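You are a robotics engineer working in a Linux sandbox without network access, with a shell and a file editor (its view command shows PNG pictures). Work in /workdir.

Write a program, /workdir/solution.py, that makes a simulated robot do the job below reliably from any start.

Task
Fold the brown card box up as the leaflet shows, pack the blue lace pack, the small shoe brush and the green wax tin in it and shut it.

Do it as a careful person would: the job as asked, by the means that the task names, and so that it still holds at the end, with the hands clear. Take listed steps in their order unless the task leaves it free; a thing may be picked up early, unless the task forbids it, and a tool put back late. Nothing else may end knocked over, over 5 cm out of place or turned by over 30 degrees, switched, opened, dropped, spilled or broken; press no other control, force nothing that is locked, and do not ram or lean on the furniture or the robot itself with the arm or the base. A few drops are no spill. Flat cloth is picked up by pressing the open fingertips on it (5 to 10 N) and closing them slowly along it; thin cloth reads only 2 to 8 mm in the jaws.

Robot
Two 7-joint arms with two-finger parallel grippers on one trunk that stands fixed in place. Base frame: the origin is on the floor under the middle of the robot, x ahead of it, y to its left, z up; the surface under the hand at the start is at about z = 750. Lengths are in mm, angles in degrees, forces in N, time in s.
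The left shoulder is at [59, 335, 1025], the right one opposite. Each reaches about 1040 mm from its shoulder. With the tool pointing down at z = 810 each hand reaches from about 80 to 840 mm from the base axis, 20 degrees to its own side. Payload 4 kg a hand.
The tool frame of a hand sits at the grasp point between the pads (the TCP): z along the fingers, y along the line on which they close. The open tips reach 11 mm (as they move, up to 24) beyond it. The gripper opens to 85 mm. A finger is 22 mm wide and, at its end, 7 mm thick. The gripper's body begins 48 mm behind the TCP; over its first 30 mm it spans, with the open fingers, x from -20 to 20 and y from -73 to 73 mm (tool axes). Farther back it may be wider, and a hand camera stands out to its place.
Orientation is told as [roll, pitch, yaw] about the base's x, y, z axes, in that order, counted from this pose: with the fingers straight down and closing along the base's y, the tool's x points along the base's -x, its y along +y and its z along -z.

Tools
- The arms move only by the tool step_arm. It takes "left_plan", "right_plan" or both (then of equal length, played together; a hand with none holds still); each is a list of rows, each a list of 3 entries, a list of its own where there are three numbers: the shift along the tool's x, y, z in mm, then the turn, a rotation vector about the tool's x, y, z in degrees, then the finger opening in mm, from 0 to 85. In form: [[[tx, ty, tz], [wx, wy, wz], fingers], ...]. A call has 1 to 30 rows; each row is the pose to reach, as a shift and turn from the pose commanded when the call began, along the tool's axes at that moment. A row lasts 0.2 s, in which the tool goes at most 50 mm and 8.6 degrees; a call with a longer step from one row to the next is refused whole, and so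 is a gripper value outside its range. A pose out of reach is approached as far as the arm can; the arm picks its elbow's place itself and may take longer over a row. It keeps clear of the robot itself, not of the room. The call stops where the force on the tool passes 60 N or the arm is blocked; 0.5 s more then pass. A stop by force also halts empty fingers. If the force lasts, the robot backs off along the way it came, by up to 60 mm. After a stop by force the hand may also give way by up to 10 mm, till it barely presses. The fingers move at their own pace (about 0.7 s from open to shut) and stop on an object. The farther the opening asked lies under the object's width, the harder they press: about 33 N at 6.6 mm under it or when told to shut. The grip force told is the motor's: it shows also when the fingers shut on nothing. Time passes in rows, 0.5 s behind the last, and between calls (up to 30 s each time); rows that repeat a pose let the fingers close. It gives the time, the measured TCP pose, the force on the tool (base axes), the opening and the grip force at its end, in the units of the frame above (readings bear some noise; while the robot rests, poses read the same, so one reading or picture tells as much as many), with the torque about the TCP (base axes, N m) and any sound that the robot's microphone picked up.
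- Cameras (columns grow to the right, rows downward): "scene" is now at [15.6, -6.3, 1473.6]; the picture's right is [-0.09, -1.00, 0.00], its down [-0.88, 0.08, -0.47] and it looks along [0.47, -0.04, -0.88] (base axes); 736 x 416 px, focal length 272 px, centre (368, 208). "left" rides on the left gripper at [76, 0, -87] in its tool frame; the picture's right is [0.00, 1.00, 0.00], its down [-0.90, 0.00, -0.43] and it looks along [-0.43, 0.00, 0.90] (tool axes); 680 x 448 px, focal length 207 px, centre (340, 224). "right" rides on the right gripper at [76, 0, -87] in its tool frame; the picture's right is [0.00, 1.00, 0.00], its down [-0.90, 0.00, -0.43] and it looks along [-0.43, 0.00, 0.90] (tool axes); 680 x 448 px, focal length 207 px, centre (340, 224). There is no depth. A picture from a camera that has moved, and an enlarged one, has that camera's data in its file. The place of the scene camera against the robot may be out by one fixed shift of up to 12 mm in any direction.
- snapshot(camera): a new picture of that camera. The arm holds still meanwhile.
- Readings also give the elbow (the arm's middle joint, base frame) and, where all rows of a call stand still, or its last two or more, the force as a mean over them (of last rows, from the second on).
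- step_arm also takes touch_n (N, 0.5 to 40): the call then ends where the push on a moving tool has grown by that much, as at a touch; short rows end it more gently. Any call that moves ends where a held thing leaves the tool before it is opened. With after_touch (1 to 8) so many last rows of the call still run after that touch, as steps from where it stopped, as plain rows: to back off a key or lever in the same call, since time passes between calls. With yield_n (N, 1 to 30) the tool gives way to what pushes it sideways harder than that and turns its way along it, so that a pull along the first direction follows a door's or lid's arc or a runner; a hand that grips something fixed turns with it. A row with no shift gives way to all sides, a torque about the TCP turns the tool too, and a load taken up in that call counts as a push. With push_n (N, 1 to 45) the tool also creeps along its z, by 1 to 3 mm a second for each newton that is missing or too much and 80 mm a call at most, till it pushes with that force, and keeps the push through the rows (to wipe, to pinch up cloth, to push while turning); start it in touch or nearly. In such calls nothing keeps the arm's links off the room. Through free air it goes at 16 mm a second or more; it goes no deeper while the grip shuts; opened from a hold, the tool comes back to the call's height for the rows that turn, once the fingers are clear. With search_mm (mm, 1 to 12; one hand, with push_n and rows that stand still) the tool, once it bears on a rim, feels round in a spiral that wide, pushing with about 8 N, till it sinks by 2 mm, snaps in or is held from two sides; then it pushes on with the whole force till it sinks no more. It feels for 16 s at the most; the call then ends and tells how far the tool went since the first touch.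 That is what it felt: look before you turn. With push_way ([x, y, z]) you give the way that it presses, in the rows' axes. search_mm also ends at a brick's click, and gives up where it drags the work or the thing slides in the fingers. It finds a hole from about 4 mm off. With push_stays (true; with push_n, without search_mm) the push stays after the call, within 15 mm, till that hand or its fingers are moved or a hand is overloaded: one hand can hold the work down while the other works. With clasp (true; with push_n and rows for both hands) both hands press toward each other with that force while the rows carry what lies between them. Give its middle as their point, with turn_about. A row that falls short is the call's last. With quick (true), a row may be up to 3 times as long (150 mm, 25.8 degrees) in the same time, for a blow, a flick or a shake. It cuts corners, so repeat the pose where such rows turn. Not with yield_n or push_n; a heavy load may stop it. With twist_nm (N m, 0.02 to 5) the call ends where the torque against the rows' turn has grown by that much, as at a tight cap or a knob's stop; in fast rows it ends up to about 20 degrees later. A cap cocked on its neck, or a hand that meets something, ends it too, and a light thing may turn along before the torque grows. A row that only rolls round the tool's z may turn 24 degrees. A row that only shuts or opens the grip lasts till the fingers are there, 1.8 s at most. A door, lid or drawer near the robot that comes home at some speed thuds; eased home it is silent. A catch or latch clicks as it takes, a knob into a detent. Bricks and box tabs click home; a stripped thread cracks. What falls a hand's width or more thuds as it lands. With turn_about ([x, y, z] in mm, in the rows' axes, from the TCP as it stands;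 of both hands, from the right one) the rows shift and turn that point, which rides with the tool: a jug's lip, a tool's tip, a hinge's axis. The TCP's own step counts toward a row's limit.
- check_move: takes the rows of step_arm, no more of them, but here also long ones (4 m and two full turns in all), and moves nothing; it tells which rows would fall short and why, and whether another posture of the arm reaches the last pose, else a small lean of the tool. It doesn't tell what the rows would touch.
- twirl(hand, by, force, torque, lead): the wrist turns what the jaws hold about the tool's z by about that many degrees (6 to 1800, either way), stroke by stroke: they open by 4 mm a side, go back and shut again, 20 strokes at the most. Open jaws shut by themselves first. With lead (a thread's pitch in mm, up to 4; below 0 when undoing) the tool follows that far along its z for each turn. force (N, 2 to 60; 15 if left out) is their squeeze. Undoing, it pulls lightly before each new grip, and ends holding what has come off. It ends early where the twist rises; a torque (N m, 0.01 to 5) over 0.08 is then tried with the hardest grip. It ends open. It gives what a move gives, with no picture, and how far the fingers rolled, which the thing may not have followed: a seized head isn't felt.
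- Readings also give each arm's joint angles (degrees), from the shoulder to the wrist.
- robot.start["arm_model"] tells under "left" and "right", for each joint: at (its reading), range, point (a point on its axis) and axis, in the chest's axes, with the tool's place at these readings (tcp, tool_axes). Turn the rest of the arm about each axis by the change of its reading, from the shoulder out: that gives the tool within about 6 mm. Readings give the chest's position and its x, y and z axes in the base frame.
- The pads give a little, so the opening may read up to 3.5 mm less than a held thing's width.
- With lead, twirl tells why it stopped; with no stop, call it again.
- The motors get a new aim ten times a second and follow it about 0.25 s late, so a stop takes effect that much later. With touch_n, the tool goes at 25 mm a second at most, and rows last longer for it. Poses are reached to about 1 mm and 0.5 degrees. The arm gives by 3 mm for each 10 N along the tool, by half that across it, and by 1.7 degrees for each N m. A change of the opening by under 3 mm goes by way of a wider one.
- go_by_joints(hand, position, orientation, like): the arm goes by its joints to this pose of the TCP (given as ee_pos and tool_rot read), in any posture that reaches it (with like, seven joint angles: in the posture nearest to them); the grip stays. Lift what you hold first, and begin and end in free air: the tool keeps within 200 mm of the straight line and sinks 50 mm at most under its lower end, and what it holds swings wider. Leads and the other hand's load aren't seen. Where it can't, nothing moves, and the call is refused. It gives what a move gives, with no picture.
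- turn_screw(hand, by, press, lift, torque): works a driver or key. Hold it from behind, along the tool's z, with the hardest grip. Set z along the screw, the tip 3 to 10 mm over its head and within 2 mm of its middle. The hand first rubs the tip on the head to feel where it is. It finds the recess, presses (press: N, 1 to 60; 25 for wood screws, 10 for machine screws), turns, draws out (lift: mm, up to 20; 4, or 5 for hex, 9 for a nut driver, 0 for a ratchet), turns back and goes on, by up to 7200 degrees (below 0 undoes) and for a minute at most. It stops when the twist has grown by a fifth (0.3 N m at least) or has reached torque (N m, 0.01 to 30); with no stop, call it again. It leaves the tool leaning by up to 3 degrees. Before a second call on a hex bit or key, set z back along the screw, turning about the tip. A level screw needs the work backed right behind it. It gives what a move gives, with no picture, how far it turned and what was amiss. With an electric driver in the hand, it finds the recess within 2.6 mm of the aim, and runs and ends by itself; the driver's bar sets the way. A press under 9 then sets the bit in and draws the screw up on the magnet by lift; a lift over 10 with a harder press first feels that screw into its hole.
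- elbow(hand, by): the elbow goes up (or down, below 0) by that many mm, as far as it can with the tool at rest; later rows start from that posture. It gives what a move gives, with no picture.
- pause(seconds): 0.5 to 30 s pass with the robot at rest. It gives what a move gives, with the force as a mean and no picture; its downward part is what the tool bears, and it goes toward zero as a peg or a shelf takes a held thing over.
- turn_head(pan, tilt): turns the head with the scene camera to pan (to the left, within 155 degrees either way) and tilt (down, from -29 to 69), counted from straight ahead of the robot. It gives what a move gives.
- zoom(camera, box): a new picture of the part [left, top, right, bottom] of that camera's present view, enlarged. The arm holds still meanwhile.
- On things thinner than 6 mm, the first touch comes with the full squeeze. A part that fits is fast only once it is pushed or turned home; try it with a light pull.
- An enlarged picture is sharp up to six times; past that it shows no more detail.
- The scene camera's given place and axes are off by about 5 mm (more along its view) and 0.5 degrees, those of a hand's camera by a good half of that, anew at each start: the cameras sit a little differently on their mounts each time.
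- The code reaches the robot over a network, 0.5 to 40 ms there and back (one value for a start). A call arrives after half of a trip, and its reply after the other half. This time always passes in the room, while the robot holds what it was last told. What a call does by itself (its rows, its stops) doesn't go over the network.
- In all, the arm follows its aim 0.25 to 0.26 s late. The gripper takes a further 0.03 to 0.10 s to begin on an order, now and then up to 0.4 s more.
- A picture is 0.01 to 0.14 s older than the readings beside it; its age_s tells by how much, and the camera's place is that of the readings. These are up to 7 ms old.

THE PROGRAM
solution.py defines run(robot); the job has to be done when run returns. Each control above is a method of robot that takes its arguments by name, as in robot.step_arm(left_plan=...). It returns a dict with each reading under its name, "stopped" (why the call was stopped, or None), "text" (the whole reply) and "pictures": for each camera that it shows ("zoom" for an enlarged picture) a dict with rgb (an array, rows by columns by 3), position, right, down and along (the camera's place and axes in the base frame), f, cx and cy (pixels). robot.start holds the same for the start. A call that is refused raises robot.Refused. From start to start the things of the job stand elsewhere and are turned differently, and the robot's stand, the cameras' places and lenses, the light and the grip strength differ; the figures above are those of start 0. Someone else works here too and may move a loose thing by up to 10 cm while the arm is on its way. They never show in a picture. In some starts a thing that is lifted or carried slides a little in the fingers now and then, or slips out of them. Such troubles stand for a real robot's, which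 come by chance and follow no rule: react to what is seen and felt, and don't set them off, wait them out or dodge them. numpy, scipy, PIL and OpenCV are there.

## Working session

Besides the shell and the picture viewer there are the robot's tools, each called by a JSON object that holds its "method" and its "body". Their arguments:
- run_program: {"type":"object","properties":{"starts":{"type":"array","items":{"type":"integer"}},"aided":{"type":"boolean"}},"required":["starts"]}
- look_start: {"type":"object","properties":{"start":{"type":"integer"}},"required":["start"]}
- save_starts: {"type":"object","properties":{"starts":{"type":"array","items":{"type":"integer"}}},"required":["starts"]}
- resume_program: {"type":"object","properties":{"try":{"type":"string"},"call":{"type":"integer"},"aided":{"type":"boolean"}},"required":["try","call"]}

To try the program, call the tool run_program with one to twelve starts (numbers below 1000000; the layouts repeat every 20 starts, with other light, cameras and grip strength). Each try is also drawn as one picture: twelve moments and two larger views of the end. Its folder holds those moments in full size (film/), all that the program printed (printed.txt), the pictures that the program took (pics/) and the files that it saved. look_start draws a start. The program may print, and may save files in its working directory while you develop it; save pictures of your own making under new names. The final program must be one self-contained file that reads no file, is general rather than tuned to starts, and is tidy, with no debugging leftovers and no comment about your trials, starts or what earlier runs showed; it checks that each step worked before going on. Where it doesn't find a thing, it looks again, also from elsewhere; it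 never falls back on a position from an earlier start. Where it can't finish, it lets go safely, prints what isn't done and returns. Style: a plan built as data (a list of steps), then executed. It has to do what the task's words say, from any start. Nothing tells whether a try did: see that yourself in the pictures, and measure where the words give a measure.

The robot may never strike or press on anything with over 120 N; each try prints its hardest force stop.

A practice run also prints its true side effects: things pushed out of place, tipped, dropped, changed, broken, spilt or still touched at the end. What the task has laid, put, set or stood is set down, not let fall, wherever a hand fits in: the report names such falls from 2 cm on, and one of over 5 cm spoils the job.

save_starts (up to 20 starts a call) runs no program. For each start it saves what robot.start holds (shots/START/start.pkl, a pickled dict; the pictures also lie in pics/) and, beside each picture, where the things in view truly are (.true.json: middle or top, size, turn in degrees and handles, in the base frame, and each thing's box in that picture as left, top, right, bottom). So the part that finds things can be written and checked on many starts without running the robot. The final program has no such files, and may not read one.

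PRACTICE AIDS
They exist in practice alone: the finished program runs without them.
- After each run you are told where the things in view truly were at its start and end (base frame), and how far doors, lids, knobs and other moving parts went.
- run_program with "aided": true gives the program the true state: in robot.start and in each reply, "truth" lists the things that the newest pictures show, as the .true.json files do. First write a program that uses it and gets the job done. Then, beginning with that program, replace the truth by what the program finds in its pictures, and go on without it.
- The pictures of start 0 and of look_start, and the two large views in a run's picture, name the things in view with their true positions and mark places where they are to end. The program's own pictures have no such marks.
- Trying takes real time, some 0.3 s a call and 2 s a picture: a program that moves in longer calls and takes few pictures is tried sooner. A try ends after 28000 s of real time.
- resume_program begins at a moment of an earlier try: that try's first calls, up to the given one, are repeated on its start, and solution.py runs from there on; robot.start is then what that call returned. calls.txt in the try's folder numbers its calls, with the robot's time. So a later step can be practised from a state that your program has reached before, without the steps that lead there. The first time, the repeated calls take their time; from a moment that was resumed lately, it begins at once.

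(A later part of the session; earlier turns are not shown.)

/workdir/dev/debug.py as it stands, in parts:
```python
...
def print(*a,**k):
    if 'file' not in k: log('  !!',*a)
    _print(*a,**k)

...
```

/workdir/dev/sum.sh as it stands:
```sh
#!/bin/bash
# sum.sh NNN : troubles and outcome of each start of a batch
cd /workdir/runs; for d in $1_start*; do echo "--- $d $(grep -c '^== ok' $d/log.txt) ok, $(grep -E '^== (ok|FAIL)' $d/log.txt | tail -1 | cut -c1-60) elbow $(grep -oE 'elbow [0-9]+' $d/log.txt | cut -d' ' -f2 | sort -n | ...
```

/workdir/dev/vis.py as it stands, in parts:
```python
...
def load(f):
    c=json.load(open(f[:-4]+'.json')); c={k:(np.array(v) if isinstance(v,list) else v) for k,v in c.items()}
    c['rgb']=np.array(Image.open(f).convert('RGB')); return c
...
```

```bash
cd /workdir/dev; diff -r src src_041 && echo same; sed -i "s/else 85 if 'ear' in k/else 90 if 'ear' in k/" dry2.py; ./sum.sh 041 | cut -c1-130; cd ../runs; python3 - <<'E'
import json,glob
for d in sorted(glob.glob('041_start*')):
    st={}
    for f in sorted(glob.glob(d+'/state_*.json')):
        s=json.load(open(f)); st[s['step']]=s['n']
    L={int(f[-8:-5]):json.load(open(f)) for f in glob.glob(d+'/look_*.json')}
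    a=L.get(st['roll the front wall over into its slots']); c=L.get(st['fold the far wing in']); w=L[max(n for n in L if n<st['shut the lid'])]; z=L[max(L)]
    e=L[max(n for n in L if n<=st['fold the back ears in'])]; s=L[max(n for n in L if n<=st['fold the front ears in'])]
    g=lambda r,k:('%.0f/%.0f'%(r['folds'][k],r['true'].get(k,-1)) if r else '-')
    print(d[-3:],'sides',g(s,'far side'),g(s,'near side'),'front',g(e,'far front ear'),g(e,'near front ear'),'back',g(a,'far back ear'),g(a,'near back ear'),'BW',g(c,'back wall'),'wings',g(w,'far wing'),g(w,'near wing'),'end',g(z,'back wall'),g(z,'lid'),g(z,'flap'))
E
```

```text
same
--- 041_start175 17 ok, == ok: shut the lid t=518 elbow 317 force 11 L [32 21 25 113 elbow 369 force 23
--- 041_start176 17 ok, == ok: shut the lid t=498 elbow 324 force 9 L [30 21 24 112  elbow 382 force 27
--- 041_start177 17 ok, == ok: shut the lid t=495 elbow 322 force 11 L [35 21 28 113 elbow 402 force 25
      1      stopped: stopped in row 7 (left hand): the held thing left the tool; the commanded pose is now the measured one
--- 041_start178 17 ok, == ok: shut the lid t=522 elbow 306 force 11 L [33 22 27 112 elbow 391 force 25
      1   !! Trying to pack the green wax tin: the green wax tin is not between the fingers.
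      1   !! Trying to pack the green wax tin: not in place in the box: green wax tin.
--- 041_start179 17 ok, == ok: shut the lid t=559 elbow 322 force 13 L [30 20 22 114 elbow 419 force 26
      1   !! Trying to fold the near wing in: the near wing stands at only 86 degrees.
--- 041_start180 17 ok, == ok: shut the lid t=482 elbow 324 force 10 L [31 21 24 112 elbow 366 force 29
--- 041_start184 17 ok, == ok: shut the lid t=493 elbow 324 force 11 L [29 21 20 111 elbow 377 force 29
--- 041_start186 17 ok, == ok: shut the lid t=497 elbow 322 force 12 L [30 20 23 113 elbow 390 force 25
--- 041_start188 17 ok, == ok: shut the lid t=548 elbow 339 force 9 L [36 22 22 110  elbow 347 force 24
      1   !! Trying to pack the green wax tin: the green wax tin is not between the fingers.
      1   !! Trying to pack the green wax tin: not in place in the box: green wax tin.
--- 041_start190 17 ok, == ok: shut the lid t=527 elbow 323 force 11 L [31 21 24 112 elbow 390 force 38
      1   !! Trying to pack the green wax tin: the green wax tin is not between the fingers.
      1   !! Trying to pack the green wax tin: not in place in the box: green wax tin.
--- 041_start191 17 ok, == ok: shut the lid t=498 elbow 321 force 13 L [32 20 24 113 elbow 408 force 25
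      1      stopped: stopped in row 7 (left hand): the held thing left the tool; the commanded pose is now the measured one
--- 041_start193 17 ok, == ok: shut the lid t=490 elbow 321 force 12 L [32 22 26 112 elbow 348 force 27
      1      stopped: stopped in row 5 (right hand): the held thing left the tool; the commanded pose is now the measured one
175 sides 86/-1 90/-1 front 84/85 88/88 back 96/93 94/94 BW 38/39 wings 94/94 96/94 end 85/-1 91/92 94/87
176 sides 84/-1 90/-1 front 82/84 90/91 back 98/95 96/94 BW 39/39 wings 94/94 96/94 end 85/-1 91/92 94/88
177 sides 84/-1 92/-1 front 82/84 88/88 back 94/93 96/95 BW 41/40 wings 94/95 96/94 end 85/-1 91/93 96/86
178 sides 86/-1 90/-1 front 84/86 86/86 back 94/92 96/95 BW 40/40 wings 94/95 96/94 end 86/-1 91/93 94/86
179 sides 84/-1 90/-1 front 86/86 86/86 back 94/91 94/93 BW 40/39 wings 94/94 98/96 end 86/-1 91/92 96/87
180 sides 84/-1 90/-1 front 82/84 86/87 back 96/94 94/92 BW 39/39 wings 94/95 98/95 end 86/-1 90/92 94/88
184 sides 86/-1 90/89 front 84/85 88/88 back 94/91 94/94 BW 38/38 wings 94/95 96/94 end 86/-1 90/92 96/88
186 sides 86/-1 90/91 front 84/85 86/86 back 94/92 94/92 BW 36/38 wings 94/95 98/95 end 86/-1 90/92 96/87
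188 sides 84/-1 90/-1 front 84/85 86/85 back 98/95 94/93 BW 39/39 wings 94/95 98/95 end 87/-1 90/92 98/88
190 sides 86/-1 90/-1 front 84/86 86/86 back 96/92 96/94 BW 41/40 wings 94/95 94/91 end 86/-1 91/93 94/87
191 sides 84/-1 92/92 front 84/86 88/87 back 94/93 96/94 BW 38/38 wings 94/95 96/94 end 85/-1 91/93 94/87
193 sides 84/-1 92/92 front 82/83 88/87 back 96/94 96/96 BW 41/39 wings 94/94 96/94 end 86/-1 91/92 94/87
```

View /workdir/runs/041_start179/film.png

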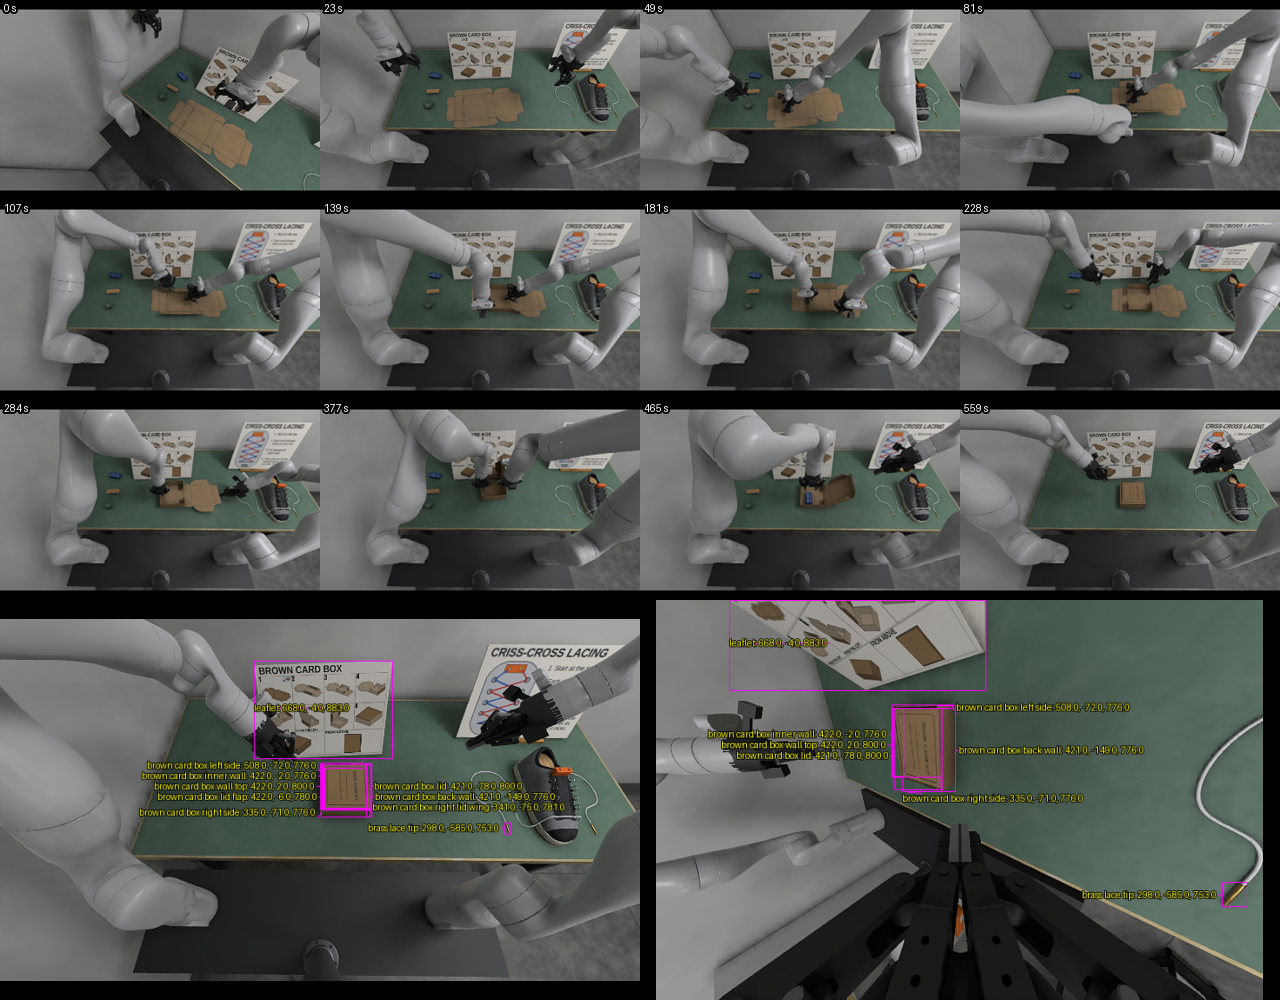

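```bash
cd /workdir/dev; ls; cat build.sh; diff -r src src_041 && echo same; wc -l src/*; cat src/a_geom.py
```

```text
build.sh
debug.py
dry.py
dry2.py
e1.py
e2.py
e3.py
ed.py
lib.py
mk.sh
mock.py
resume.sh
show.sh
src
src_033
src_035
src_041
st.py
sum.sh
tv.py
vis.py
x1.py
#!/bin/bash
# build.sh [extra files]: solution.py = src/* + extras (debug only)
cd /workdir/dev; cat src/*.py "$@" > ../solution.py; python3 -m py_compile ../solution.py && wc -l ../solution.py
same
  176 src/a_geom.py
  365 src/b_sight.py
  218 src/c_arms.py
  178 src/d_job.py
  880 src/e_steps.py
 1817 total
"""Folds the card box, packs the three things in it and shuts it.

Millimetres and degrees throughout. Hand poses are written in the box's frame: its origin is on
the table under the middle of the box's floor, a points to the far side, b to the front wall.
"""
import math
import re
from collections import namedtuple

import cv2
import numpy as np
from scipy.ndimage import map_coordinates
from scipy.optimize import least_squares
from scipy.spatial.transform import Rotation

TABLE = 750.0
HANDS = ('left', 'right')
FAR, NEAR = 1, -1
FRONT, BACK = 1, -1


class Trouble(Exception):
    """A step did not go as it should."""


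# ---------------------------------------------------------------------------------- geometry

def vec(*values):
    return np.array(values, float)


def unit(v):
    v = np.asarray(v, float)
    return v / np.linalg.norm(v)


def cos_sin(angle):
    return math.cos(math.radians(angle)), math.sin(math.radians(angle))


def wrap(angle, period=360):
    return (angle + period / 2) % period - period / 2


def turned(axis, angle):
    x, y, z = unit(axis)
    c, s = cos_sin(angle)
    cross = np.array([[0, -z, y], [z, 0, -x], [-y, x, 0]])
    return np.eye(3) + s * cross + (1 - c) * cross @ cross


X, Y, UP = np.eye(3)


class Place(namedtuple('Place', 'x y yaw')):
    """A place and heading on the table."""

    @property
    def axes(self):
        return turned(UP, self.yaw)

    def to_base(self, points):
        return np.asarray(points, float) @ self.axes.T + (self.x, self.y, TABLE)

    def from_base(self, points):
        return (np.asarray(points, float) - (self.x, self.y, TABLE)) @ self.axes

    def distance(self, other):
        return math.hypot(self.x - other.x, self.y - other.y)

    def turn_to(self, other):
        return wrap(other.yaw - self.yaw)

    def sees(self, other):
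        """Another place, in this one's frame."""
        return Place(*self.from_base((other.x, other.y, 0))[:2], self.turn_to(other))

    def toward(self, other, share):
        return Place(self.x + share * (other.x - self.x), self.y + share * (other.y - self.y),
                     self.yaw + share * self.turn_to(other))


# ---------------------------------------------------------------------------------- the blank

CARD = 3.0
Panel = namedtuple('Panel', 'parent outward crease outline')
SIDE = {FAR: 'far side', NEAR: 'near side'}
WING = {FAR: 'far wing', NEAR: 'near wing'}
EAR = {(FAR, FRONT): 'far front ear', (NEAR, FRONT): 'near front ear',
       (FAR, BACK): 'far back ear', (NEAR, BACK): 'near back ear'}


def blank_panels():
    """Each panel's parent, the way it lies from it, its crease's offset and its flat outline."""
    def whole(half):
        return np.array(half + [(-a, b) for a, b in reversed(half)], float)

    panels = {
        'floor': Panel(None, None, 0, whole([(86.5, -76.5), (86.5, 76.5)])),
        'front wall': Panel('floor', Y, 76.5, whole([(88, 76.5), (88, 124.2)])),
        'wall top': Panel('front wall', Y, 124.2, whole([(84, 124.2), (84, 131.6)])),
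        'inner wall': Panel('wall top', Y, 131.6, whole(
            [(83.6, 131.6), (81, 179), (65, 179), (63, 182), (33, 182), (31, 179)])),
        'back wall': Panel('floor', -Y, 76.5, whole([(86, -76.5), (86, -124.2)])),
        'lid': Panel('back wall', -Y, 124.2, whole([(82.5, -124.2), (82.5, -267.3)])),
        'flap': Panel('lid', -Y, 267.3, whole([(77, -267.3), (65.5, -306.5)])),
    }
    for s in (FAR, NEAR):
        mirror = vec(s, 1)
        panels[SIDE[s]] = Panel('floor', s * X, 86.5, mirror * [
            (86.5, -74), (134.5, -74), (134.5, 74), (86.5, 74)])
        panels[EAR[s, FRONT]] = Panel(SIDE[s], Y, 74, mirror * [
            (90, 74), (133, 74), (133, 115), (123, 134.5), (90, 134.5)])
        panels[EAR[s, BACK]] = Panel(SIDE[s], -Y, 74, mirror * [
            (89.3, -74), (132.5, -74), (132.5, -108.5), (122.3, -127.7), (89.3, -127.7)])
        panels[WING[s]] = Panel('lid', s * X, 82.5, mirror * [
            (82.5, -130), (97, -137), (107, -147), (115, -160), (122, -174), (122, -245),
            (82.5, -260)])
    return panels


PANELS = blank_panels()
FLAT = {name: 0.0 for name in PANELS if name != 'floor'}


def fold_up(angles):
    """The turn and shift that take each panel from the flat blank to its folded place."""
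    frames = {'floor': (np.eye(3), np.zeros(3))}
    for name, angle in ((name, angles[name]) for name in FLAT):
        panel = PANELS[name]
        axes, shift = frames[panel.parent]
        turn = turned((panel.outward[1], -panel.outward[0], 0), angle)
        pivot = panel.outward * panel.crease + UP * CARD / 2
        frames[name] = axes @ turn, shift + axes @ (pivot - turn @ pivot)
    return frames


def at_height(points, height):
    return np.column_stack([points, np.full(len(points), float(height))])


def along_outline(outline, spacing, margin):
    """Points spread over an outline's edges, and the edges' directions there."""
    points, ways = [], []
    for start, end in zip(outline, np.roll(outline, -1, axis=0)):
        length = np.linalg.norm(end - start)
        way = (end - start) / length
        for d in np.arange(margin, length - margin + 0.01, spacing):
            points.append(start + d * way)
            ways.append(way)
    return np.array(points), np.array(ways)


RIMS = {name: along_outline(panel.outline, 4.0, 3.0) for name, panel in PANELS.items()}


def cut_edges(name):
    """The points of a panel's rim that lie on no crease."""
    points = RIMS[name][0]
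    creases = [panel for other, panel in PANELS.items()
               if panel.parent and name in (other, panel.parent)]
    return points[np.all([np.abs(points @ panel.outward[:2] - panel.crease) > 1
                          for panel in creases], 0)]


CUT_EDGES = {name: cut_edges(name) for name in FLAT}


def slabs(place, angles, names=PANELS):
    """The corners of both faces of each panel, in the base frame."""
    frames = fold_up(angles)
    for name in names:
        axes, shift = frames[name]
        yield [place.to_base(at_height(PANELS[name].outline, z) @ axes.T + shift)
               for z in (0, CARD)]
```

```bash
cd /workdir/dev; cat src/b_sight.py
```

```text
# ---------------------------------------------------------------------------------- pictures

CARD_TINT = (0.41, 0.14)
WHITE_TINT = (0.22, -0.16)


class View:
    """A picture whose colours are measured against the green of the table."""

    def __init__(self, picture, camera):
        self.camera = camera
        self.place = np.asarray(picture['position'], float)
        self.axes = np.column_stack([picture['right'], picture['down'], picture['along']])
        self.focal = picture['f']
        self.centre = vec(picture['cx'], picture['cy']) - 0.5
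        rgb = cv2.GaussianBlur(np.asarray(picture['rgb'], np.float32), (0, 0), 0.6) + 1
        self.shape = rgb.shape[:2]
        red, green, blue = np.moveaxis(rgb, -1, 0)
        redness, yellowness = np.log(red / green), np.log(green / blue)
        greenish = (redness < -0.1) & (yellowness > 0.04) & (green > 25)
        if camera.green is None and greenish.mean() > 0.02:
            camera.green = np.median(redness[greenish]), np.median(yellowness[greenish])
        table_red, table_yellow = camera.green or (-0.22, 0.16)
        self.red, self.yellow = redness - table_red, yellowness - table_yellow
        self.light = np.log(green)
        self.lit = green > 14
        self.table = self.lit & (np.hypot(self.red, self.yellow) < 0.14)
        self.card = self.lit & (np.hypot(self.red - CARD_TINT[0],
                                         self.yellow - CARD_TINT[1]) < 0.17)
        self.warmth = red - green * math.exp(table_red + CARD_TINT[0] / 2)

    def eye(self, mount=None):
        """The camera's true place and axes."""
        mount = self.camera.mount if mount is None else mount
        tilt = Rotation.from_rotvec(np.radians(mount[3:])).as_matrix()
        return self.place + self.axes @ mount[:3], self.axes @ tilt

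    def project(self, points, mount=None):
        place, axes = self.eye(mount)
        local = (np.asarray(points, float) - place) @ axes
        return self.centre + self.focal * local[..., :2] / np.maximum(local[..., 2:], 1)

    def sample(self, layer, pixels, outside=0.0):
        return map_coordinates(layer.astype(np.float32, copy=False),
                               [pixels[..., 1], pixels[..., 0]], order=1, cval=outside)

    def mm_per_pixel(self, point):
        return np.linalg.norm(np.asarray(point) - self.place) / self.focal

    def dark_lines(self, scale):
        """Where thin dark lines, as the card's cut edges are, run beside card."""
        disc = cv2.getStructuringElement(cv2.MORPH_ELLIPSE, (2 * round(3.5 / scale) + 1,) * 2)
        depth = cv2.morphologyEx(self.light, cv2.MORPH_BLACKHAT, disc)
        beside_card = cv2.dilate(self.card.astype(np.uint8), disc)
        lines = np.clip(3 * depth - 0.3, 0, 1) * beside_card * (self.red > CARD_TINT[0] / 2)
        return cv2.GaussianBlur(lines, (0, 0), 1.2 / scale)

    def onto_plane(self, points, height):
        """Where points seem to lie on a level plane."""
        place = self.eye()[0]
        share = (TABLE + height - place[2]) / (points[..., 2:] - place[2])
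        return (place + share * (points - place))[..., :2]

    def plan(self, layer, corner, size, cell, height, outside=0.0):
        """A layer seen from above on a level plane; rows go along y and columns along x."""
        x, y = np.meshgrid(corner[0] + cell * np.arange(size[0]),
                           corner[1] + cell * np.arange(size[1]))
        pixels = self.project(np.stack([x, y, np.full_like(x, TABLE + height, float)], -1))
        return self.sample(layer, pixels, outside)


class Camera:
    """What is learnt about one camera: the error of its mount and its colour cast."""

    def __init__(self, slack):
        self.slack = np.repeat(slack, 3)
        self.mount = np.zeros(6)
        self.green = None


def silhouette(shape, solids, to_pixels):
    mask = np.zeros(shape, np.uint8)
    for faces in solids:
        corners = np.clip(to_pixels(np.vstack(faces)), -5000, 5000)
        hull = cv2.convexHull(np.round(corners * 16).astype(np.int32))
        cv2.fillConvexPoly(mask, hull, 1, cv2.LINE_8, 4)
    return mask


# ---------------------------------------------------------------------------------- the box

def search_box(view, angles, guess, reach, turns):
    """The place within reach of the guess where the box's shape best covers the card seen."""
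    cell, half = 4.0, 430
    evidence = cv2.GaussianBlur(view.card.astype(np.float32) - view.table, (0, 0),
                                0.5 * cell / view.mm_per_pixel(guess.to_base((0, 0, 0))))
    centre = vec(guess.x, guess.y)
    cells = int(2 * half / cell)
    size = cells + int(2 * reach / cell)
    ground = view.plan(evidence, centre - half - reach, (size, size), cell, CARD)
    best = (-np.inf, guess)
    for yaw in guess.yaw + np.asarray(turns, float):
        shape = silhouette((cells, cells), slabs(guess._replace(yaw=yaw), angles),
                           lambda p: (view.onto_plane(p, CARD) - centre + half) / cell)
        halo = cv2.dilate(shape, np.ones((9, 9), np.uint8))
        template = 2 * shape.astype(np.float32) - halo
        scores = cv2.matchTemplate(ground, template, cv2.TM_CCORR) / shape.sum()
        _, score, _, cell_at = cv2.minMaxLoc(scores)
        if score > best[0]:
            best = score, Place(*(centre - reach + cell * np.array(cell_at)), yaw)
    return best[1]


def rim_points(marks, place, angles):
    """Base-frame places of points that ride on panels, given as {panel: flat points}."""
    frames = fold_up(angles)
    return place.to_base(np.vstack([points @ frames[name][0].T + frames[name][1]
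                                    for name, points in marks.items()]))


def outline_marks(view, place, angles):
    """Points on the rims that bound the box in the picture, with their outward normals.

    A cut edge shows as part of the card only where it faces up into the light.
    """
    shape = silhouette(view.shape, slabs(place, angles), view.project)
    eye = place.from_base(view.eye()[0])
    gap = 2 + CARD / view.mm_per_pixel(place.to_base((0, 0, 0)))
    marks, normals = {}, []
    for name, (axes, shift) in fold_up(angles).items():
        points, ways = RIMS[name]
        middle = np.append(points.mean(0), 0)
        sight = eye - axes @ middle - shift
        cut = ways[:, ::-1] * (1, -1)
        cut = at_height(cut * np.sign(((points - middle[:2]) * cut).sum(1))[:, None], 0) @ axes.T
        lit = (cut[:, 2] > 0.4) & (cut @ sight > 0)
        rim = np.column_stack([points, CARD * (lit != (sight @ axes[:, 2] > 0))])
        pixels, ahead, inside = (view.project(place.to_base(flat @ axes.T + shift))
                                 for flat in (rim, rim + at_height(ways, 0), middle))
        normal = (ahead - pixels)[:, ::-1] * (1, -1)
        normal /= np.linalg.norm(normal, axis=1)[:, None] + 1e-9
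        depth = ((pixels - inside) * normal).sum(1)
        normal *= np.sign(depth)[:, None]
        bare = np.all([view.sample(shape, pixels + d * normal, 1) < 0.5
                       for d in (gap, gap + 3)], 0) & (np.abs(depth) > 2.5)
        marks[name] = rim[bare]
        normals.append(normal[bare])
    return marks, np.vstack(normals)


def find_edges(view, pixels, normals, reach, gap):
    """How far out along each normal the card's face ends with the table behind; else nan."""
    behind = 2 * round(gap)
    steps = np.arange(-reach - 3, reach + behind / 2 + 2.01, 0.5)
    line = pixels[:, None] + steps[:, None] * normals[:, None]
    warmth = view.sample(view.warmth, line)
    card, table = (view.sample(layer, line) > 0.5 for layer in (view.card, view.table))
    k = np.arange(6, len(steps) - behind - 3)
    level = 0.36 * np.maximum(warmth[:, k - 4], warmth[:, k - 6])
    before, after = warmth[:, k] - level, warmth[:, k + 1] - level
    edge = (before > 0) & (after <= 0) & card[:, k - 4] & table[:, k + behind + 3]
    spots = steps[k] + 0.5 * before / np.maximum(before - after, 1e-6)
    nearest = np.argmin(np.where(edge, np.abs(steps[k]), np.inf), axis=1)
    return np.where(edge.any(1), spots[np.arange(len(pixels)), nearest], np.nan)


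def agreement(view, place, angles):
    """Near 1 if there is card just inside the box's outline and table just outside, else less."""
    shape = silhouette(view.shape, slabs(place, angles), view.project)
    margin = max(1.5, 3 / view.mm_per_pixel(place.to_base((0, 0, 0))))
    fitting = misfitting = 0.0
    for side, expected, other in ((shape, view.card, view.table),
                                  (1 - shape, view.table, view.card)):
        depth = cv2.distanceTransform(side, cv2.DIST_L2, 3)
        band = (depth > margin) & (depth <= 2 * margin + 1)
        fitting += expected[band].sum() / max(band.sum(), 1)
        misfitting += other[band].sum() / max(band.sum(), 1)
    return (fitting - misfitting) / max(fitting + misfitting, 0.9)


Fit = namedtuple('Fit', 'agreement place angles')


def fit_box(views, place, angles, free=(), cameras=(), reaches=(14, 7, 3, 2)):
    """Draws the box's outline onto the edges seen.

    Besides the place, the angles of the free panels and the mounts of the given cameras are
    adjusted.
    """
    start = np.concatenate([place, [angles[name] for name in free],
                            np.zeros(len(views) + 6 * len(cameras))])
    slack = np.concatenate([(30, 30, 10), np.full(len(free), 6.0), np.full(len(views), 0.3),
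                            *[camera.slack for camera in cameras]])
    cuts = np.cumsum([3, len(free), len(views)])

    def unpack(values):
        spot, folds, blooms, mounts = np.split(values, cuts)
        return (Place(*spot), {**angles, **dict(zip(free, folds))}, blooms,
                dict(zip(cameras, mounts.reshape(-1, 6))))

    def misfit(values, sightings):
        spot, folds, blooms, mounts = unpack(values)
        parts = [((view.project(rim_points(marks, spot, folds), mounts.get(view.camera)) - edges)
                  * normals).sum(1) + bloom
                 for view, bloom, (marks, normals, edges) in zip(views, blooms, sightings)]
        return np.concatenate(parts + [(values - start) / slack])

    values = np.concatenate([start[:cuts[-1]], *[camera.mount for camera in cameras]])
    for reach in reaches:
        spot, folds, _, _ = unpack(values)
        sightings = []
        for view in views:
            scale = view.mm_per_pixel(spot.to_base((0, 0, 0)))
            marks, normals = outline_marks(view, spot, folds)
            pixels = view.project(rim_points(marks, spot, folds))
            offsets = find_edges(view, pixels, normals, max(2, round(reach / scale)),
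                                 2 + CARD / scale)
            hit = np.isfinite(offsets)
            keep = np.split(hit, np.cumsum([len(points) for points in marks.values()]))
            sightings.append(({name: marks[name][k] for name, k in zip(marks, keep)},
                              normals[hit], (pixels + offsets[:, None] * normals)[hit]))
        values = least_squares(misfit, values, args=(sightings,), loss='cauchy', max_nfev=8,
                               f_scale=max(0.7, reach / 4), x_scale=slack).x
        for camera, mount in unpack(values)[3].items():
            camera.mount = mount
    spot, folds, _, _ = unpack(values)
    return Fit(min(agreement(view, spot, folds) for view in views), spot, folds)


def with_fold(angles, name, angle):
    """The angles with one crease set; the back wall rises and sinks along with the lid."""
    if name == 'lid':
        angles = {**angles, 'back wall': np.interp(angle, (3, 23, 60, 90), (39, 63, 88, 90))}
    return {**angles, name: float(angle)}


def read_fold(view, place, angles, name, candidates, unknown=()):
    """Sets the crease to the angle that best explains the card and the dark cut edges seen."""
    scale = view.mm_per_pixel(place.to_base((0, 0, 0)))
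    evidence = view.card.astype(np.float32) - view.table
    known = [part for part in PANELS if part not in unknown]
    moving = [name]
    for part in known:
        if PANELS[part].parent in moving:
            moving.append(part)
    marks = {part: at_height(CUT_EDGES[part], CARD / 2) for part in moving}
    cuts = view.dark_lines(scale)

    def score(trial):
        shape = silhouette(view.shape, slabs(place, trial, known), view.project)
        edges = rim_points(marks, place, trial)
        on_cuts = view.sample(cuts, view.project(edges[edges[:, 2] > TABLE + 8]))
        return evidence[shape > 0].sum() * scale ** 2 + 30 * on_cuts.sum()

    return max((with_fold(angles, name, angle) for angle in candidates), key=score)


def read_box(view, place, angles, ranges):
    """Fits the box from a guess of its place, and reads creases within their ranges of angles."""
    for _ in range(2):
        for k, (name, (low, high)) in enumerate(ranges.items()):
            angles = read_fold(view, place, angles, name, range(low, high + 1, 2),
                               list(ranges)[k + 1:])
        free = [name for name, bent in (('back wall', 10), ('lid', 10), ('flap', 20))
                if angles[name] > bent]
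        fit = fit_box([view], place, angles, free)
        place, angles = fit.place, fit.angles
    return fit


# ---------------------------------------------------------------------------------- the things

Item = namedtuple('Item', 'name length width height sure spot')
LACES = Item('blue lace pack', 80, 40, 19, 0.35, Place(-26, 22, 0))
BRUSH = Item('small shoe brush', 85, 28, 21, 0.7, Place(-24, -34, 0))
TIN = Item('green wax tin', 52, 52, 20, 0.2, Place(44, 0, 0))
ITEMS = (LACES, BRUSH, TIN)


def footprint(item, margin=0.0):
    """Points round an item that lies along x."""
    half = vec(item.length, item.width) / 2 + margin
    if item is TIN:
        return half * [cos_sin(angle) for angle in range(0, 360, 30)]
    return half * [(1, -1), (1, 0), (1, 1), (0, 1), (-1, 1), (-1, 0), (-1, -1), (0, -1)]


def plan_round(view, layers, low, high, cell, margin, height):
    """Plans of the layers that cover the area between two corners, and a margin of cells."""
    blur = 0.4 * cell / view.mm_per_pixel((*np.add(low, high) / 2, TABLE))
    size = np.subtract(high, low) // cell + 2 * margin + 1
    return [view.plan(cv2.GaussianBlur(layer.astype(np.float32), (0, 0), blur),
                      np.subtract(low, margin * cell), size, cell, height) for layer in layers]


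def mean_under(plan, mask):
    return cv2.matchTemplate(plan, (mask / mask.sum()).astype(np.float32), cv2.TM_CCORR)


def find_bar(view, item, layer, height, low, high):
    """Where the layer is strong over the item's rectangle and weak on each side of it."""
    cell, margin = 2.0, 30
    alike, bare = plan_round(view, (layer, view.table | view.card), low, high, cell, margin, height)
    y, x = cell * np.mgrid[-margin:margin + 1, -margin:margin + 1]

    def best_at(yaw):
        c, s = cos_sin(yaw)
        along, across = c * x + s * y, c * y - s * x
        past_end, past_side = np.abs(along) - item.length / 2, np.abs(across) - item.width / 2
        beyond, ends = np.maximum(past_end, past_side), past_end > past_side
        border = np.clip((6 - np.abs(beyond - 7)) / cell, 0, 1)
        around = np.array([mean_under(alike, border * side) for side in (
            ends & (along > 0), ends & (along < 0), ~ends & (across > 0), ~ends & (across < 0))])
        inside = mean_under(alike, np.clip(0.5 - beyond / cell, 0, 1))
        scores = ((inside - (around.max(0) + around.mean(0)) / 2)
                  * np.minimum(2.5 * mean_under(bare, border), 1))
        _, score, _, cell_at = cv2.minMaxLoc(scores)
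        return score, Place(*(low + cell * np.array(cell_at)), yaw)

    rough = max(map(best_at, range(-90, 90, 12)))[1]
    return max(map(best_at, rough.yaw + np.arange(-8, 8.1, 2)))


def find_ring(view, height, low, high):
    """Where the tin's pale ring, with green round it, is whole."""
    cell, margin, radius = 1.0, 27, 20.7
    green = view.lit & (view.red < 0.2) & (view.yellow > -0.2)
    light, green = plan_round(view, (view.light, green), low, high, cell, margin, height)
    lines = cv2.morphologyEx(light, cv2.MORPH_TOPHAT, np.ones((7, 7)))
    lines = np.clip(4 * lines - 0.2, 0, 1)
    y, x = cell * np.mgrid[-margin:margin + 1, -margin:margin + 1]
    off = np.hypot(x, y) - radius
    sector = np.degrees(np.arctan2(y, x)) // 45 % 8
    arcs = np.sort([mean_under(lines, np.clip(1.5 - np.abs(off), 0, 1) * (sector == k))
                    for k in range(8)], axis=0)
    rim = (off > 3) & (off < 5.5)
    scores = (arcs[1:5].mean(0) - mean_under(lines, rim)) * mean_under(green, rim)
    _, score, _, cell_at = cv2.minMaxLoc(scores)
    return score, Place(*(low + cell * np.array(cell_at)), 0.0)


def find_item(view, item, ground, low, high):
    """How sure the item is seen between two corners, lying at that height, and its place."""
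    top = ground + item.height
    if item is TIN:
        return find_ring(view, top, low, high)
    if item is LACES:
        blue = (view.yellow < -0.38) & (view.red < 0.05)
        return find_bar(view, item, blue, top - item.height / 2, low, high)
    usual = np.percentile(view.warmth[view.card], 90) if view.card.any() else 1.0
    wood = np.clip(view.warmth / usual, 0, 1.5) * (view.red > 0.25)
    return find_bar(view, item, wood, top - 4, low, high)


def leaflet_foot(view):
    """Points on the table where the white leaflet, or the wall behind, begins."""
    cell, corner = 4.0, vec(400, -360)
    white = ((np.hypot(view.red - WHITE_TINT[0], view.yellow - WHITE_TINT[1]) < 0.13)
             & (view.light > np.median(view.light[view.table])))
    ground = view.plan(white, corner, (125, 160), cell, 0) > 0.5
    solid = cv2.morphologyEx(ground.astype(np.uint8), cv2.MORPH_CLOSE, np.ones((3, 3)))
    solid = cv2.morphologyEx(solid, cv2.MORPH_OPEN, np.ones((5, 9)))
    solid[:, -1] = 1
    return corner + cell * np.column_stack([solid.argmax(1), np.arange(len(solid))])
```

```bash
cd /workdir/dev; cat src/c_arms.py src/d_job.py
```

```text
# ---------------------------------------------------------------------------------- the arms

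DOWN = np.diag([-1.0, 1.0, -1.0])
SHUT_TIP = vec(0, 0, 24.2)
ROOM = Place(0.0, 0.0, 0.0)


class Pose(namedtuple('Pose', 'point axes width')):
    """The place and axes of a hand's grasp point, and its opening."""

    @property
    def tip(self):
        return self.point + self.axes @ SHUT_TIP

    def opened(self, width):
        return self._replace(width=width)

    def shifted(self, a=0.0, b=0.0, z=0.0):
        return self._replace(point=self.point + (a, b, z))

    def backed(self, distance):
        return self._replace(point=self.point - distance * self.axes[:, 2])

    def swung(self, axis, angle, pivot):
        turn = turned(axis, angle)
        return Pose(pivot + turn @ (self.point - pivot), turn @ self.axes, self.width)

    def in_base(self, place):
        return Pose(place.to_base(self.point), place.axes @ self.axes, self.width)

    def in_frame(self, place):
        return Pose(place.from_base(self.point), place.axes.T @ self.axes, self.width)

    def turn_to(self, other):
        return Rotation.from_matrix(self.axes.T @ other.axes).as_rotvec()

    def toward(self, other, share):
        axes = self.axes @ Rotation.from_rotvec(share * self.turn_to(other)).as_matrix()
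        return pose(self.tip + share * (other.tip - self.tip), axes, other.width)


def pose(point, axes, width=0.0, at=SHUT_TIP):
    """The pose that puts a point of the hand, the shut fingertips by default, at that point."""
    return Pose(vec(*point) - axes @ vec(*at), axes, width)


def leaning(yaw=0, lean=0, toward=0):
    """Axes of a hand that is turned by yaw and whose body leans toward that bearing."""
    c, s = cos_sin(toward)
    return turned((-s, c, 0), lean) @ turned(UP, yaw) @ DOWN


def pointing(fingers, camera_side):
    z = unit(fingers)
    x = unit(camera_side - z * (camera_side @ z))
    return np.column_stack([x, np.cross(z, x), z])


def fingertip(width, x=0.0, y=0.0):
    """A point level with the fingers' ends, which draw back as they open."""
    return x, y, math.sqrt(57.5 ** 2 - (width / 2 - 5.5) ** 2) - 33


FINGER_END = np.array([(x, y, 0) for x in (-11, 11) for y in (-6.5, 6.5)]
                      + [(x, y, -8) for x in (-7, 7) for y in (-13, 13)], float)


def bearing_on(point, normal, axes, gap=0.0):
    """The pose in which the shut fingers bear on the face through a point."""
    return pose(point + normal * (gap - (FINGER_END @ axes.T @ normal).min()), axes)


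class Arms:
    """Moves the hands and keeps track of what they were told, hold and hear."""

    def __init__(self, robot):
        self.robot = robot
        self.reading = robot.start
        self.aim = {hand: self.measured(hand) for hand in HANDS}
        self.least_width = {}
        self.clicks = 0

    def call(self, name, **arguments):
        try:
            reply = getattr(self.robot, name)(**arguments)
        except self.robot.Refused as refusal:
            raise Trouble(f'{name} was refused: {refusal}') from refusal
        if 'left_ee_pos' in reply:
            self.reading = reply
        if reply.get('stopped'):
            self.aim = {hand: self.measured(hand).opened(self.aim[hand].width) for hand in HANDS}
        for sounds in re.findall(r'heard: (.*)', reply.get('text', '')):
            self.clicks += sounds.count('click')
        return reply

    def measured(self, hand):
        turn = Rotation.from_euler('xyz', self.reading[f'{hand}_tool_rot'], degrees=True)
        return Pose(vec(*self.reading[f'{hand}_ee_pos']), turn.as_matrix() @ DOWN,
                    float(np.clip(self.width(hand), 0, 85)))

    def width(self, hand):
        return self.reading[f'{hand}_width']

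    def force(self, hand):
        return vec(*self.reading[f'{hand}_wrist_force'])

    def pause(self, seconds):
        stop = self.call('pause', seconds=seconds)['stopped']
        if stop:
            raise Trouble(stop)

    def spread(self, ways, step, turn):
        """Rows that take the hands through their ways in step with each other."""
        rows, last = [], self.aim
        for k in range(max(map(len, ways.values()))):
            goal = {hand: way[min(k, len(way) - 1)] for hand, way in ways.items()}
            count = max(1, *(math.ceil(max(
                np.linalg.norm(goal[hand].point - last[hand].point) / step,
                np.degrees(np.linalg.norm(last[hand].turn_to(goal[hand]))) / turn) - 1e-6)
                for hand in goal))
            rows += [{hand: last[hand].toward(goal[hand], n / count) for hand in goal}
                     for n in range(1, count + 1)]
            last = goal
        return rows

    def play(self, rows, **options):
        plans = {}
        for hand in rows[0]:
            aim = self.aim[hand]
            plans[f'{hand}_plan'] = [
                [((row[hand].point - aim.point) @ aim.axes).tolist(),
                 np.degrees(aim.turn_to(row[hand])).tolist(), float(row[hand].width)]
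                for row in rows]
        stop = self.call('step_arm', **plans, **options)['stopped']
        for hand, last in rows[-1].items():
            self.aim[hand] = self.aim[hand].opened(last.width) if stop else last
        return stop

    def go(self, place, left=None, right=None, step=35, turn=8, rest=0, touch=None):
        """Leads the hands through poses given in a place's frame; tells if a touch ended it."""
        ways = {hand: [p.in_base(place) for p in (way if isinstance(way, list) else [way])]
                for hand, way in zip(HANDS, (left, right)) if way is not None}
        rows = self.spread(ways, step, turn)
        rows += rows[-1:] * rest
        while rows:
            told = dict(self.aim)
            stop = self.play(rows[:30], **({'touch_n': touch} if touch else {}))
            self.check_grips(stop or '')
            if not stop:
                rows = rows[30:]
            elif 'left the tool' in stop:
                done = int(re.search(r'row (\d+)', stop).group(1))
                rows = [{**told, **row} for row in rows[min(max(done - 1, 1), len(rows) - 1):]]
                rows = self.spread({hand: [row[hand] for row in rows] for hand in HANDS},
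                                   step, turn)
            elif touch and 'changed' in stop:
                return True
            else:
                raise Trouble(stop)
        for hand in ways:
            short = np.linalg.norm(self.measured(hand).point - self.aim[hand].point)
            if short > 14 and np.linalg.norm(self.force(hand)) < 10:
                self.settle(hand)
                raise Trouble(f'the {hand} hand fell {short:.0f} mm short')
        return False

    def check_grips(self, stop):
        for hand, least in self.least_width.items():
            if self.width(hand) < least or ('left the tool' in stop and f'{hand} hand' in stop):
                raise Trouble(f'the {hand} hand lost its hold')

    def settle(self, hand):
        """In free air, takes the hand's measured pose as the one that later moves start from."""
        if np.linalg.norm(self.force(hand)) < 3:
            self.aim[hand] = self.measured(hand).opened(self.aim[hand].width)

    def swing(self, hand, goal, joints):
        """Goes by the joints to a base-frame pose, in the posture nearest to these angles."""
        orientation = Rotation.from_matrix(goal.axes @ DOWN).as_euler('xyz', degrees=True)
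        stop = self.call('go_by_joints', hand=hand, position=goal.point.tolist(),
                         orientation=orientation.tolist(), like=list(joints))['stopped']
        if stop:
            raise Trouble(stop)
        self.aim[hand] = goal.opened(self.aim[hand].width)


class Eyes:
    """Takes pictures."""

    def __init__(self, arms):
        self.arms = arms
        self.cameras = {'scene': Camera((9, 0.5)), 'left': Camera((2.5, 0.3)),
                        'right': Camera((2.5, 0.3))}
        self.overview = None

    def snapshot(self, name):
        return View(self.arms.call('snapshot', camera=name)['pictures'][name], self.cameras[name])

    def face_table(self):
        self.arms.call('turn_head', pan=0, tilt=62)
        self.overview = self.snapshot('scene')

    def zoom(self, points, margin):
        """An enlarged scene picture of these points and a margin round them."""
        pixels = self.overview.project(points)
        full = vec(*self.overview.shape[::-1])
        low, high = pixels.min(0), pixels.max(0)
        room = 2 * margin / self.overview.mm_per_pixel(np.mean(points, axis=0))
        size = full * min(1, ((high - low + room) / full).max())
        corner = np.clip((low + high - size) / 2, 0, full - size)
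        box = [int(round(edge)) for edge in (*corner, *(corner + size))]
        picture = self.arms.call('zoom', camera='scene', box=box)['pictures']['zoom']
        return View(picture, self.cameras['scene'])

    def zoom_on_box(self, place, folds, margin=25):
        return self.zoom(np.vstack([np.vstack(faces) for faces in slabs(place, folds)]), margin)


# ---------------------------------------------------------------------------------- the job

Stance = namedtuple('Stance', 'hand waiting joints')
LEFT_FOR_SIDES = Stance('left', pose((0, 240, 170), leaning(20, 15, 90)),
                        (0, 25, -15, 95, 0, 60, 140))
LEFT_FOR_WALLS = Stance('left', pose((0, 240, 170), leaning(180, 15, 90)),
                        (32, 24, 15, 103, -15, 52, -8))
LEFT_FOR_LID = Stance('left', pose((0, 150, 170), leaning(180, 30, 90)),
                      (10, 24, 0, 114, -60, 48, 30))
RIGHT_FOR_SIDES = Stance('right', pose((0, -220, 260), leaning(-90, 15, 270)),
                         (-50, 20, -45, 95, 0, 72, 100))
RIGHT_FOR_LID = Stance('right', pose((0, -290, 245), leaning(180, 40, 270)),
                       (-45, 40, -40, 95, 30, 60, -20))
TABLE_AREA = vec(160, -60), vec(760, 470)
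FLOOR_AREA = vec(*[(a, b, 0) for a in (-65, 65) for b in (-60, 60)])


class Job:
    """The robot, and what is known of the box and of the things round it."""

    def __init__(self, robot):
        self.arms = Arms(robot)
        self.eyes = Eyes(self.arms)
        self.box = None
        self.folds = dict(FLAT)
        self.loose = {}
        self.leaflet = None
        self.stances = {}
        self.holds = {}

    # ------------------------------------------------------------------------------ moving

    def go(self, **ways):
        """Moves the hands through poses given in the box's frame."""
        return self.arms.go(self.box, **ways)

    def aimed(self, hand):
        return self.arms.aim[hand].in_frame(self.box)

    def go_gently(self, force, **ways):
        """Moves the hands slowly, and gives up if they are resisted with that force."""
        if self.go(**ways, touch=force):
            raise Trouble('the card is caught')

    def hover(self, hand, way):
        """Moves a hand through free air and lets it come to rest."""
        self.go(**{hand: way}, step=45, rest=1)
        self.arms.settle(hand)

    def park(self, *hands):
        for hand in hands:
            self.release(hand)
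        ways = {hand: self.stances[hand].waiting for hand in hands}
        if any(np.linalg.norm(way.point - self.aimed(hand).point) > 20
               for hand, way in ways.items()):
            self.go(**ways, step=45)
            for hand in hands:
                self.arms.settle(hand)

    def take_stance(self, stance):
        """Brings an arm into the posture from which it works in the steps that follow."""
        if self.stances[stance.hand] is not stance:
            self.park(stance.hand)
            self.arms.swing(stance.hand, stance.waiting.in_base(self.box), stance.joints)
            self.stances[stance.hand] = stance

    def hold(self, hand, name, way_out, least_width=None):
        """Notes that a hand holds the box, and how it gets away from there."""
        self.holds[hand] = name, way_out
        if least_width is not None:
            self.arms.least_width[hand] = least_width

    def holding(self, hand):
        return self.holds.get(hand, (None,))[0]

    def release(self, hand):
        self.arms.least_width.pop(hand, None)
        if hand in self.holds:
            self.holds.pop(hand)[1](self, hand)

    def let_go(self):
        """From anywhere: the hands open a little, draw back along their fingers and park."""
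        self.arms.least_width.clear()
        self.holds.clear()
        for hand in self.stances:
            self.arms.settle(hand)
            now = self.arms.measured(hand).in_frame(ROOM)
            if now.tip[2] < 165:
                loose = now.opened(min(85, now.width + 10))
                self.arms.go(ROOM, **{hand: [loose, loose, loose.backed(15)]}, step=8)
                self.arms.go(ROOM, **{hand: [loose.backed(70), loose.backed(70).shifted(z=50)]})
        if self.box:
            self.park(*self.stances)

    # ------------------------------------------------------------------------------ looking

    def view_of_box(self, place, margin=25):
        """An enlarged picture, in which the leaflet's brown drawings do not count as card."""
        view = self.eyes.zoom_on_box(place, self.folds, margin)
        leaflet = [at_height(self.leaflet, TABLE + height) for height in (0, 150)]
        view.card &= silhouette(view.shape, [leaflet], view.project) == 0
        return view

    def look(self, ranges=None):
        """Finds the box again, and reads the creases for which a range of angles is given."""
        def fit_from(place):
            return read_box(self.view_of_box(place), place, self.folds, ranges or {})

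        fit = fit_from(self.box)
        if fit.agreement < 0.85:
            view = self.view_of_box(self.box, margin=140)
            found = search_box(view, fit.angles, self.box, 140, range(-45, 46, 3))
            fit = max(fit, fit_from(found), key=lambda fit: fit.agreement)
        if fit.agreement < 0.6:
            raise Trouble('the box is not to be seen')
        self.box, self.folds = fit.place, fit.angles

    def expect(self, least, *names):
        """Complains of any of these creases that stands at less than that angle."""
        for name in names:
            if self.folds[name] < least:
                raise Trouble(f'the {name} stands at only {self.folds[name]:.0f} degrees')

    def see_loose_things(self):
        """Notes where the things that are still on the table lie."""
        view = self.eyes.zoom(at_height(np.array(TABLE_AREA), TABLE), 30)
        sightings = {item: find_item(view, item, 0, *TABLE_AREA) for item in ITEMS}
        self.loose = {item: place for item, (score, place) in sightings.items()
                      if score > item.sure and not in_box(self.box, place)}

    def see_packed(self, *items):
        """The places, in the box's frame, of those of these things that are seen in the box."""
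        floor = self.box.to_base(FLOOR_AREA)
        view = self.eyes.zoom(floor, 60)
        sightings = {item: find_item(view, item, CARD, floor.min(0)[:2], floor.max(0)[:2])
                     for item in items}
        return {item: self.box.sees(place) for item, (score, place) in sightings.items()
                if score > 0.3 and in_box(self.box, place)}

    # ------------------------------------------------------------------------------ room to work

    def loose_points(self, but=None):
        return [point for item, place in self.loose.items() if item is not but
                for point in place.to_base(at_height(footprint(item), 0))]

    def leaflet_at(self, low, high):
        """How far ahead the leaflet begins between these two y."""
        x, y = self.leaflet.T
        return x[(y > low) & (y < high)].min(initial=900)

    def work_place(self, ahead, beside, y_range=(-195, -120), x_most=430, yaw=0):
        """A place for the box that leaves this much room to the leaflet and the loose things."""
        nearest = min((point[1] for point in self.loose_points()), default=np.inf)
        y = float(np.clip(nearest - beside, *y_range))
        return Place(min(x_most, self.leaflet_at(y - 250, y + 130) - ahead), y, yaw)

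    def clearest_path(self, goal):
        """Places through which the box gets to the goal with most room round it."""
        obstacles = np.vstack([at_height(self.leaflet[::3], TABLE), *self.loose_points()])
        corners = np.vstack([faces[0] for faces in slabs(ROOM, self.folds)])
        outline = cv2.convexHull(corners[:, :2].astype(np.float32))

        def room(path):
            places = [start.toward(end, share) for start, end in zip([self.box] + path, path)
                      for share in np.linspace(0.2, 1, 5)]
            return min(25, *(-cv2.pointPolygonTest(outline, (float(a), float(b)), True)
                             for place in places for a, b, _ in place.from_base(obstacles)))

        middle = self.box.toward(goal, 0.5)
        return max([[goal], [self.box._replace(yaw=goal.yaw), goal],
                    [goal._replace(yaw=self.box.yaw), goal],
                    [middle._replace(x=middle.x - 50, y=middle.y - 30), goal]], key=room)


def in_box(box, place):
    return bool(np.all(np.abs(box.sees(place)[:2]) < (80, 70)))
```

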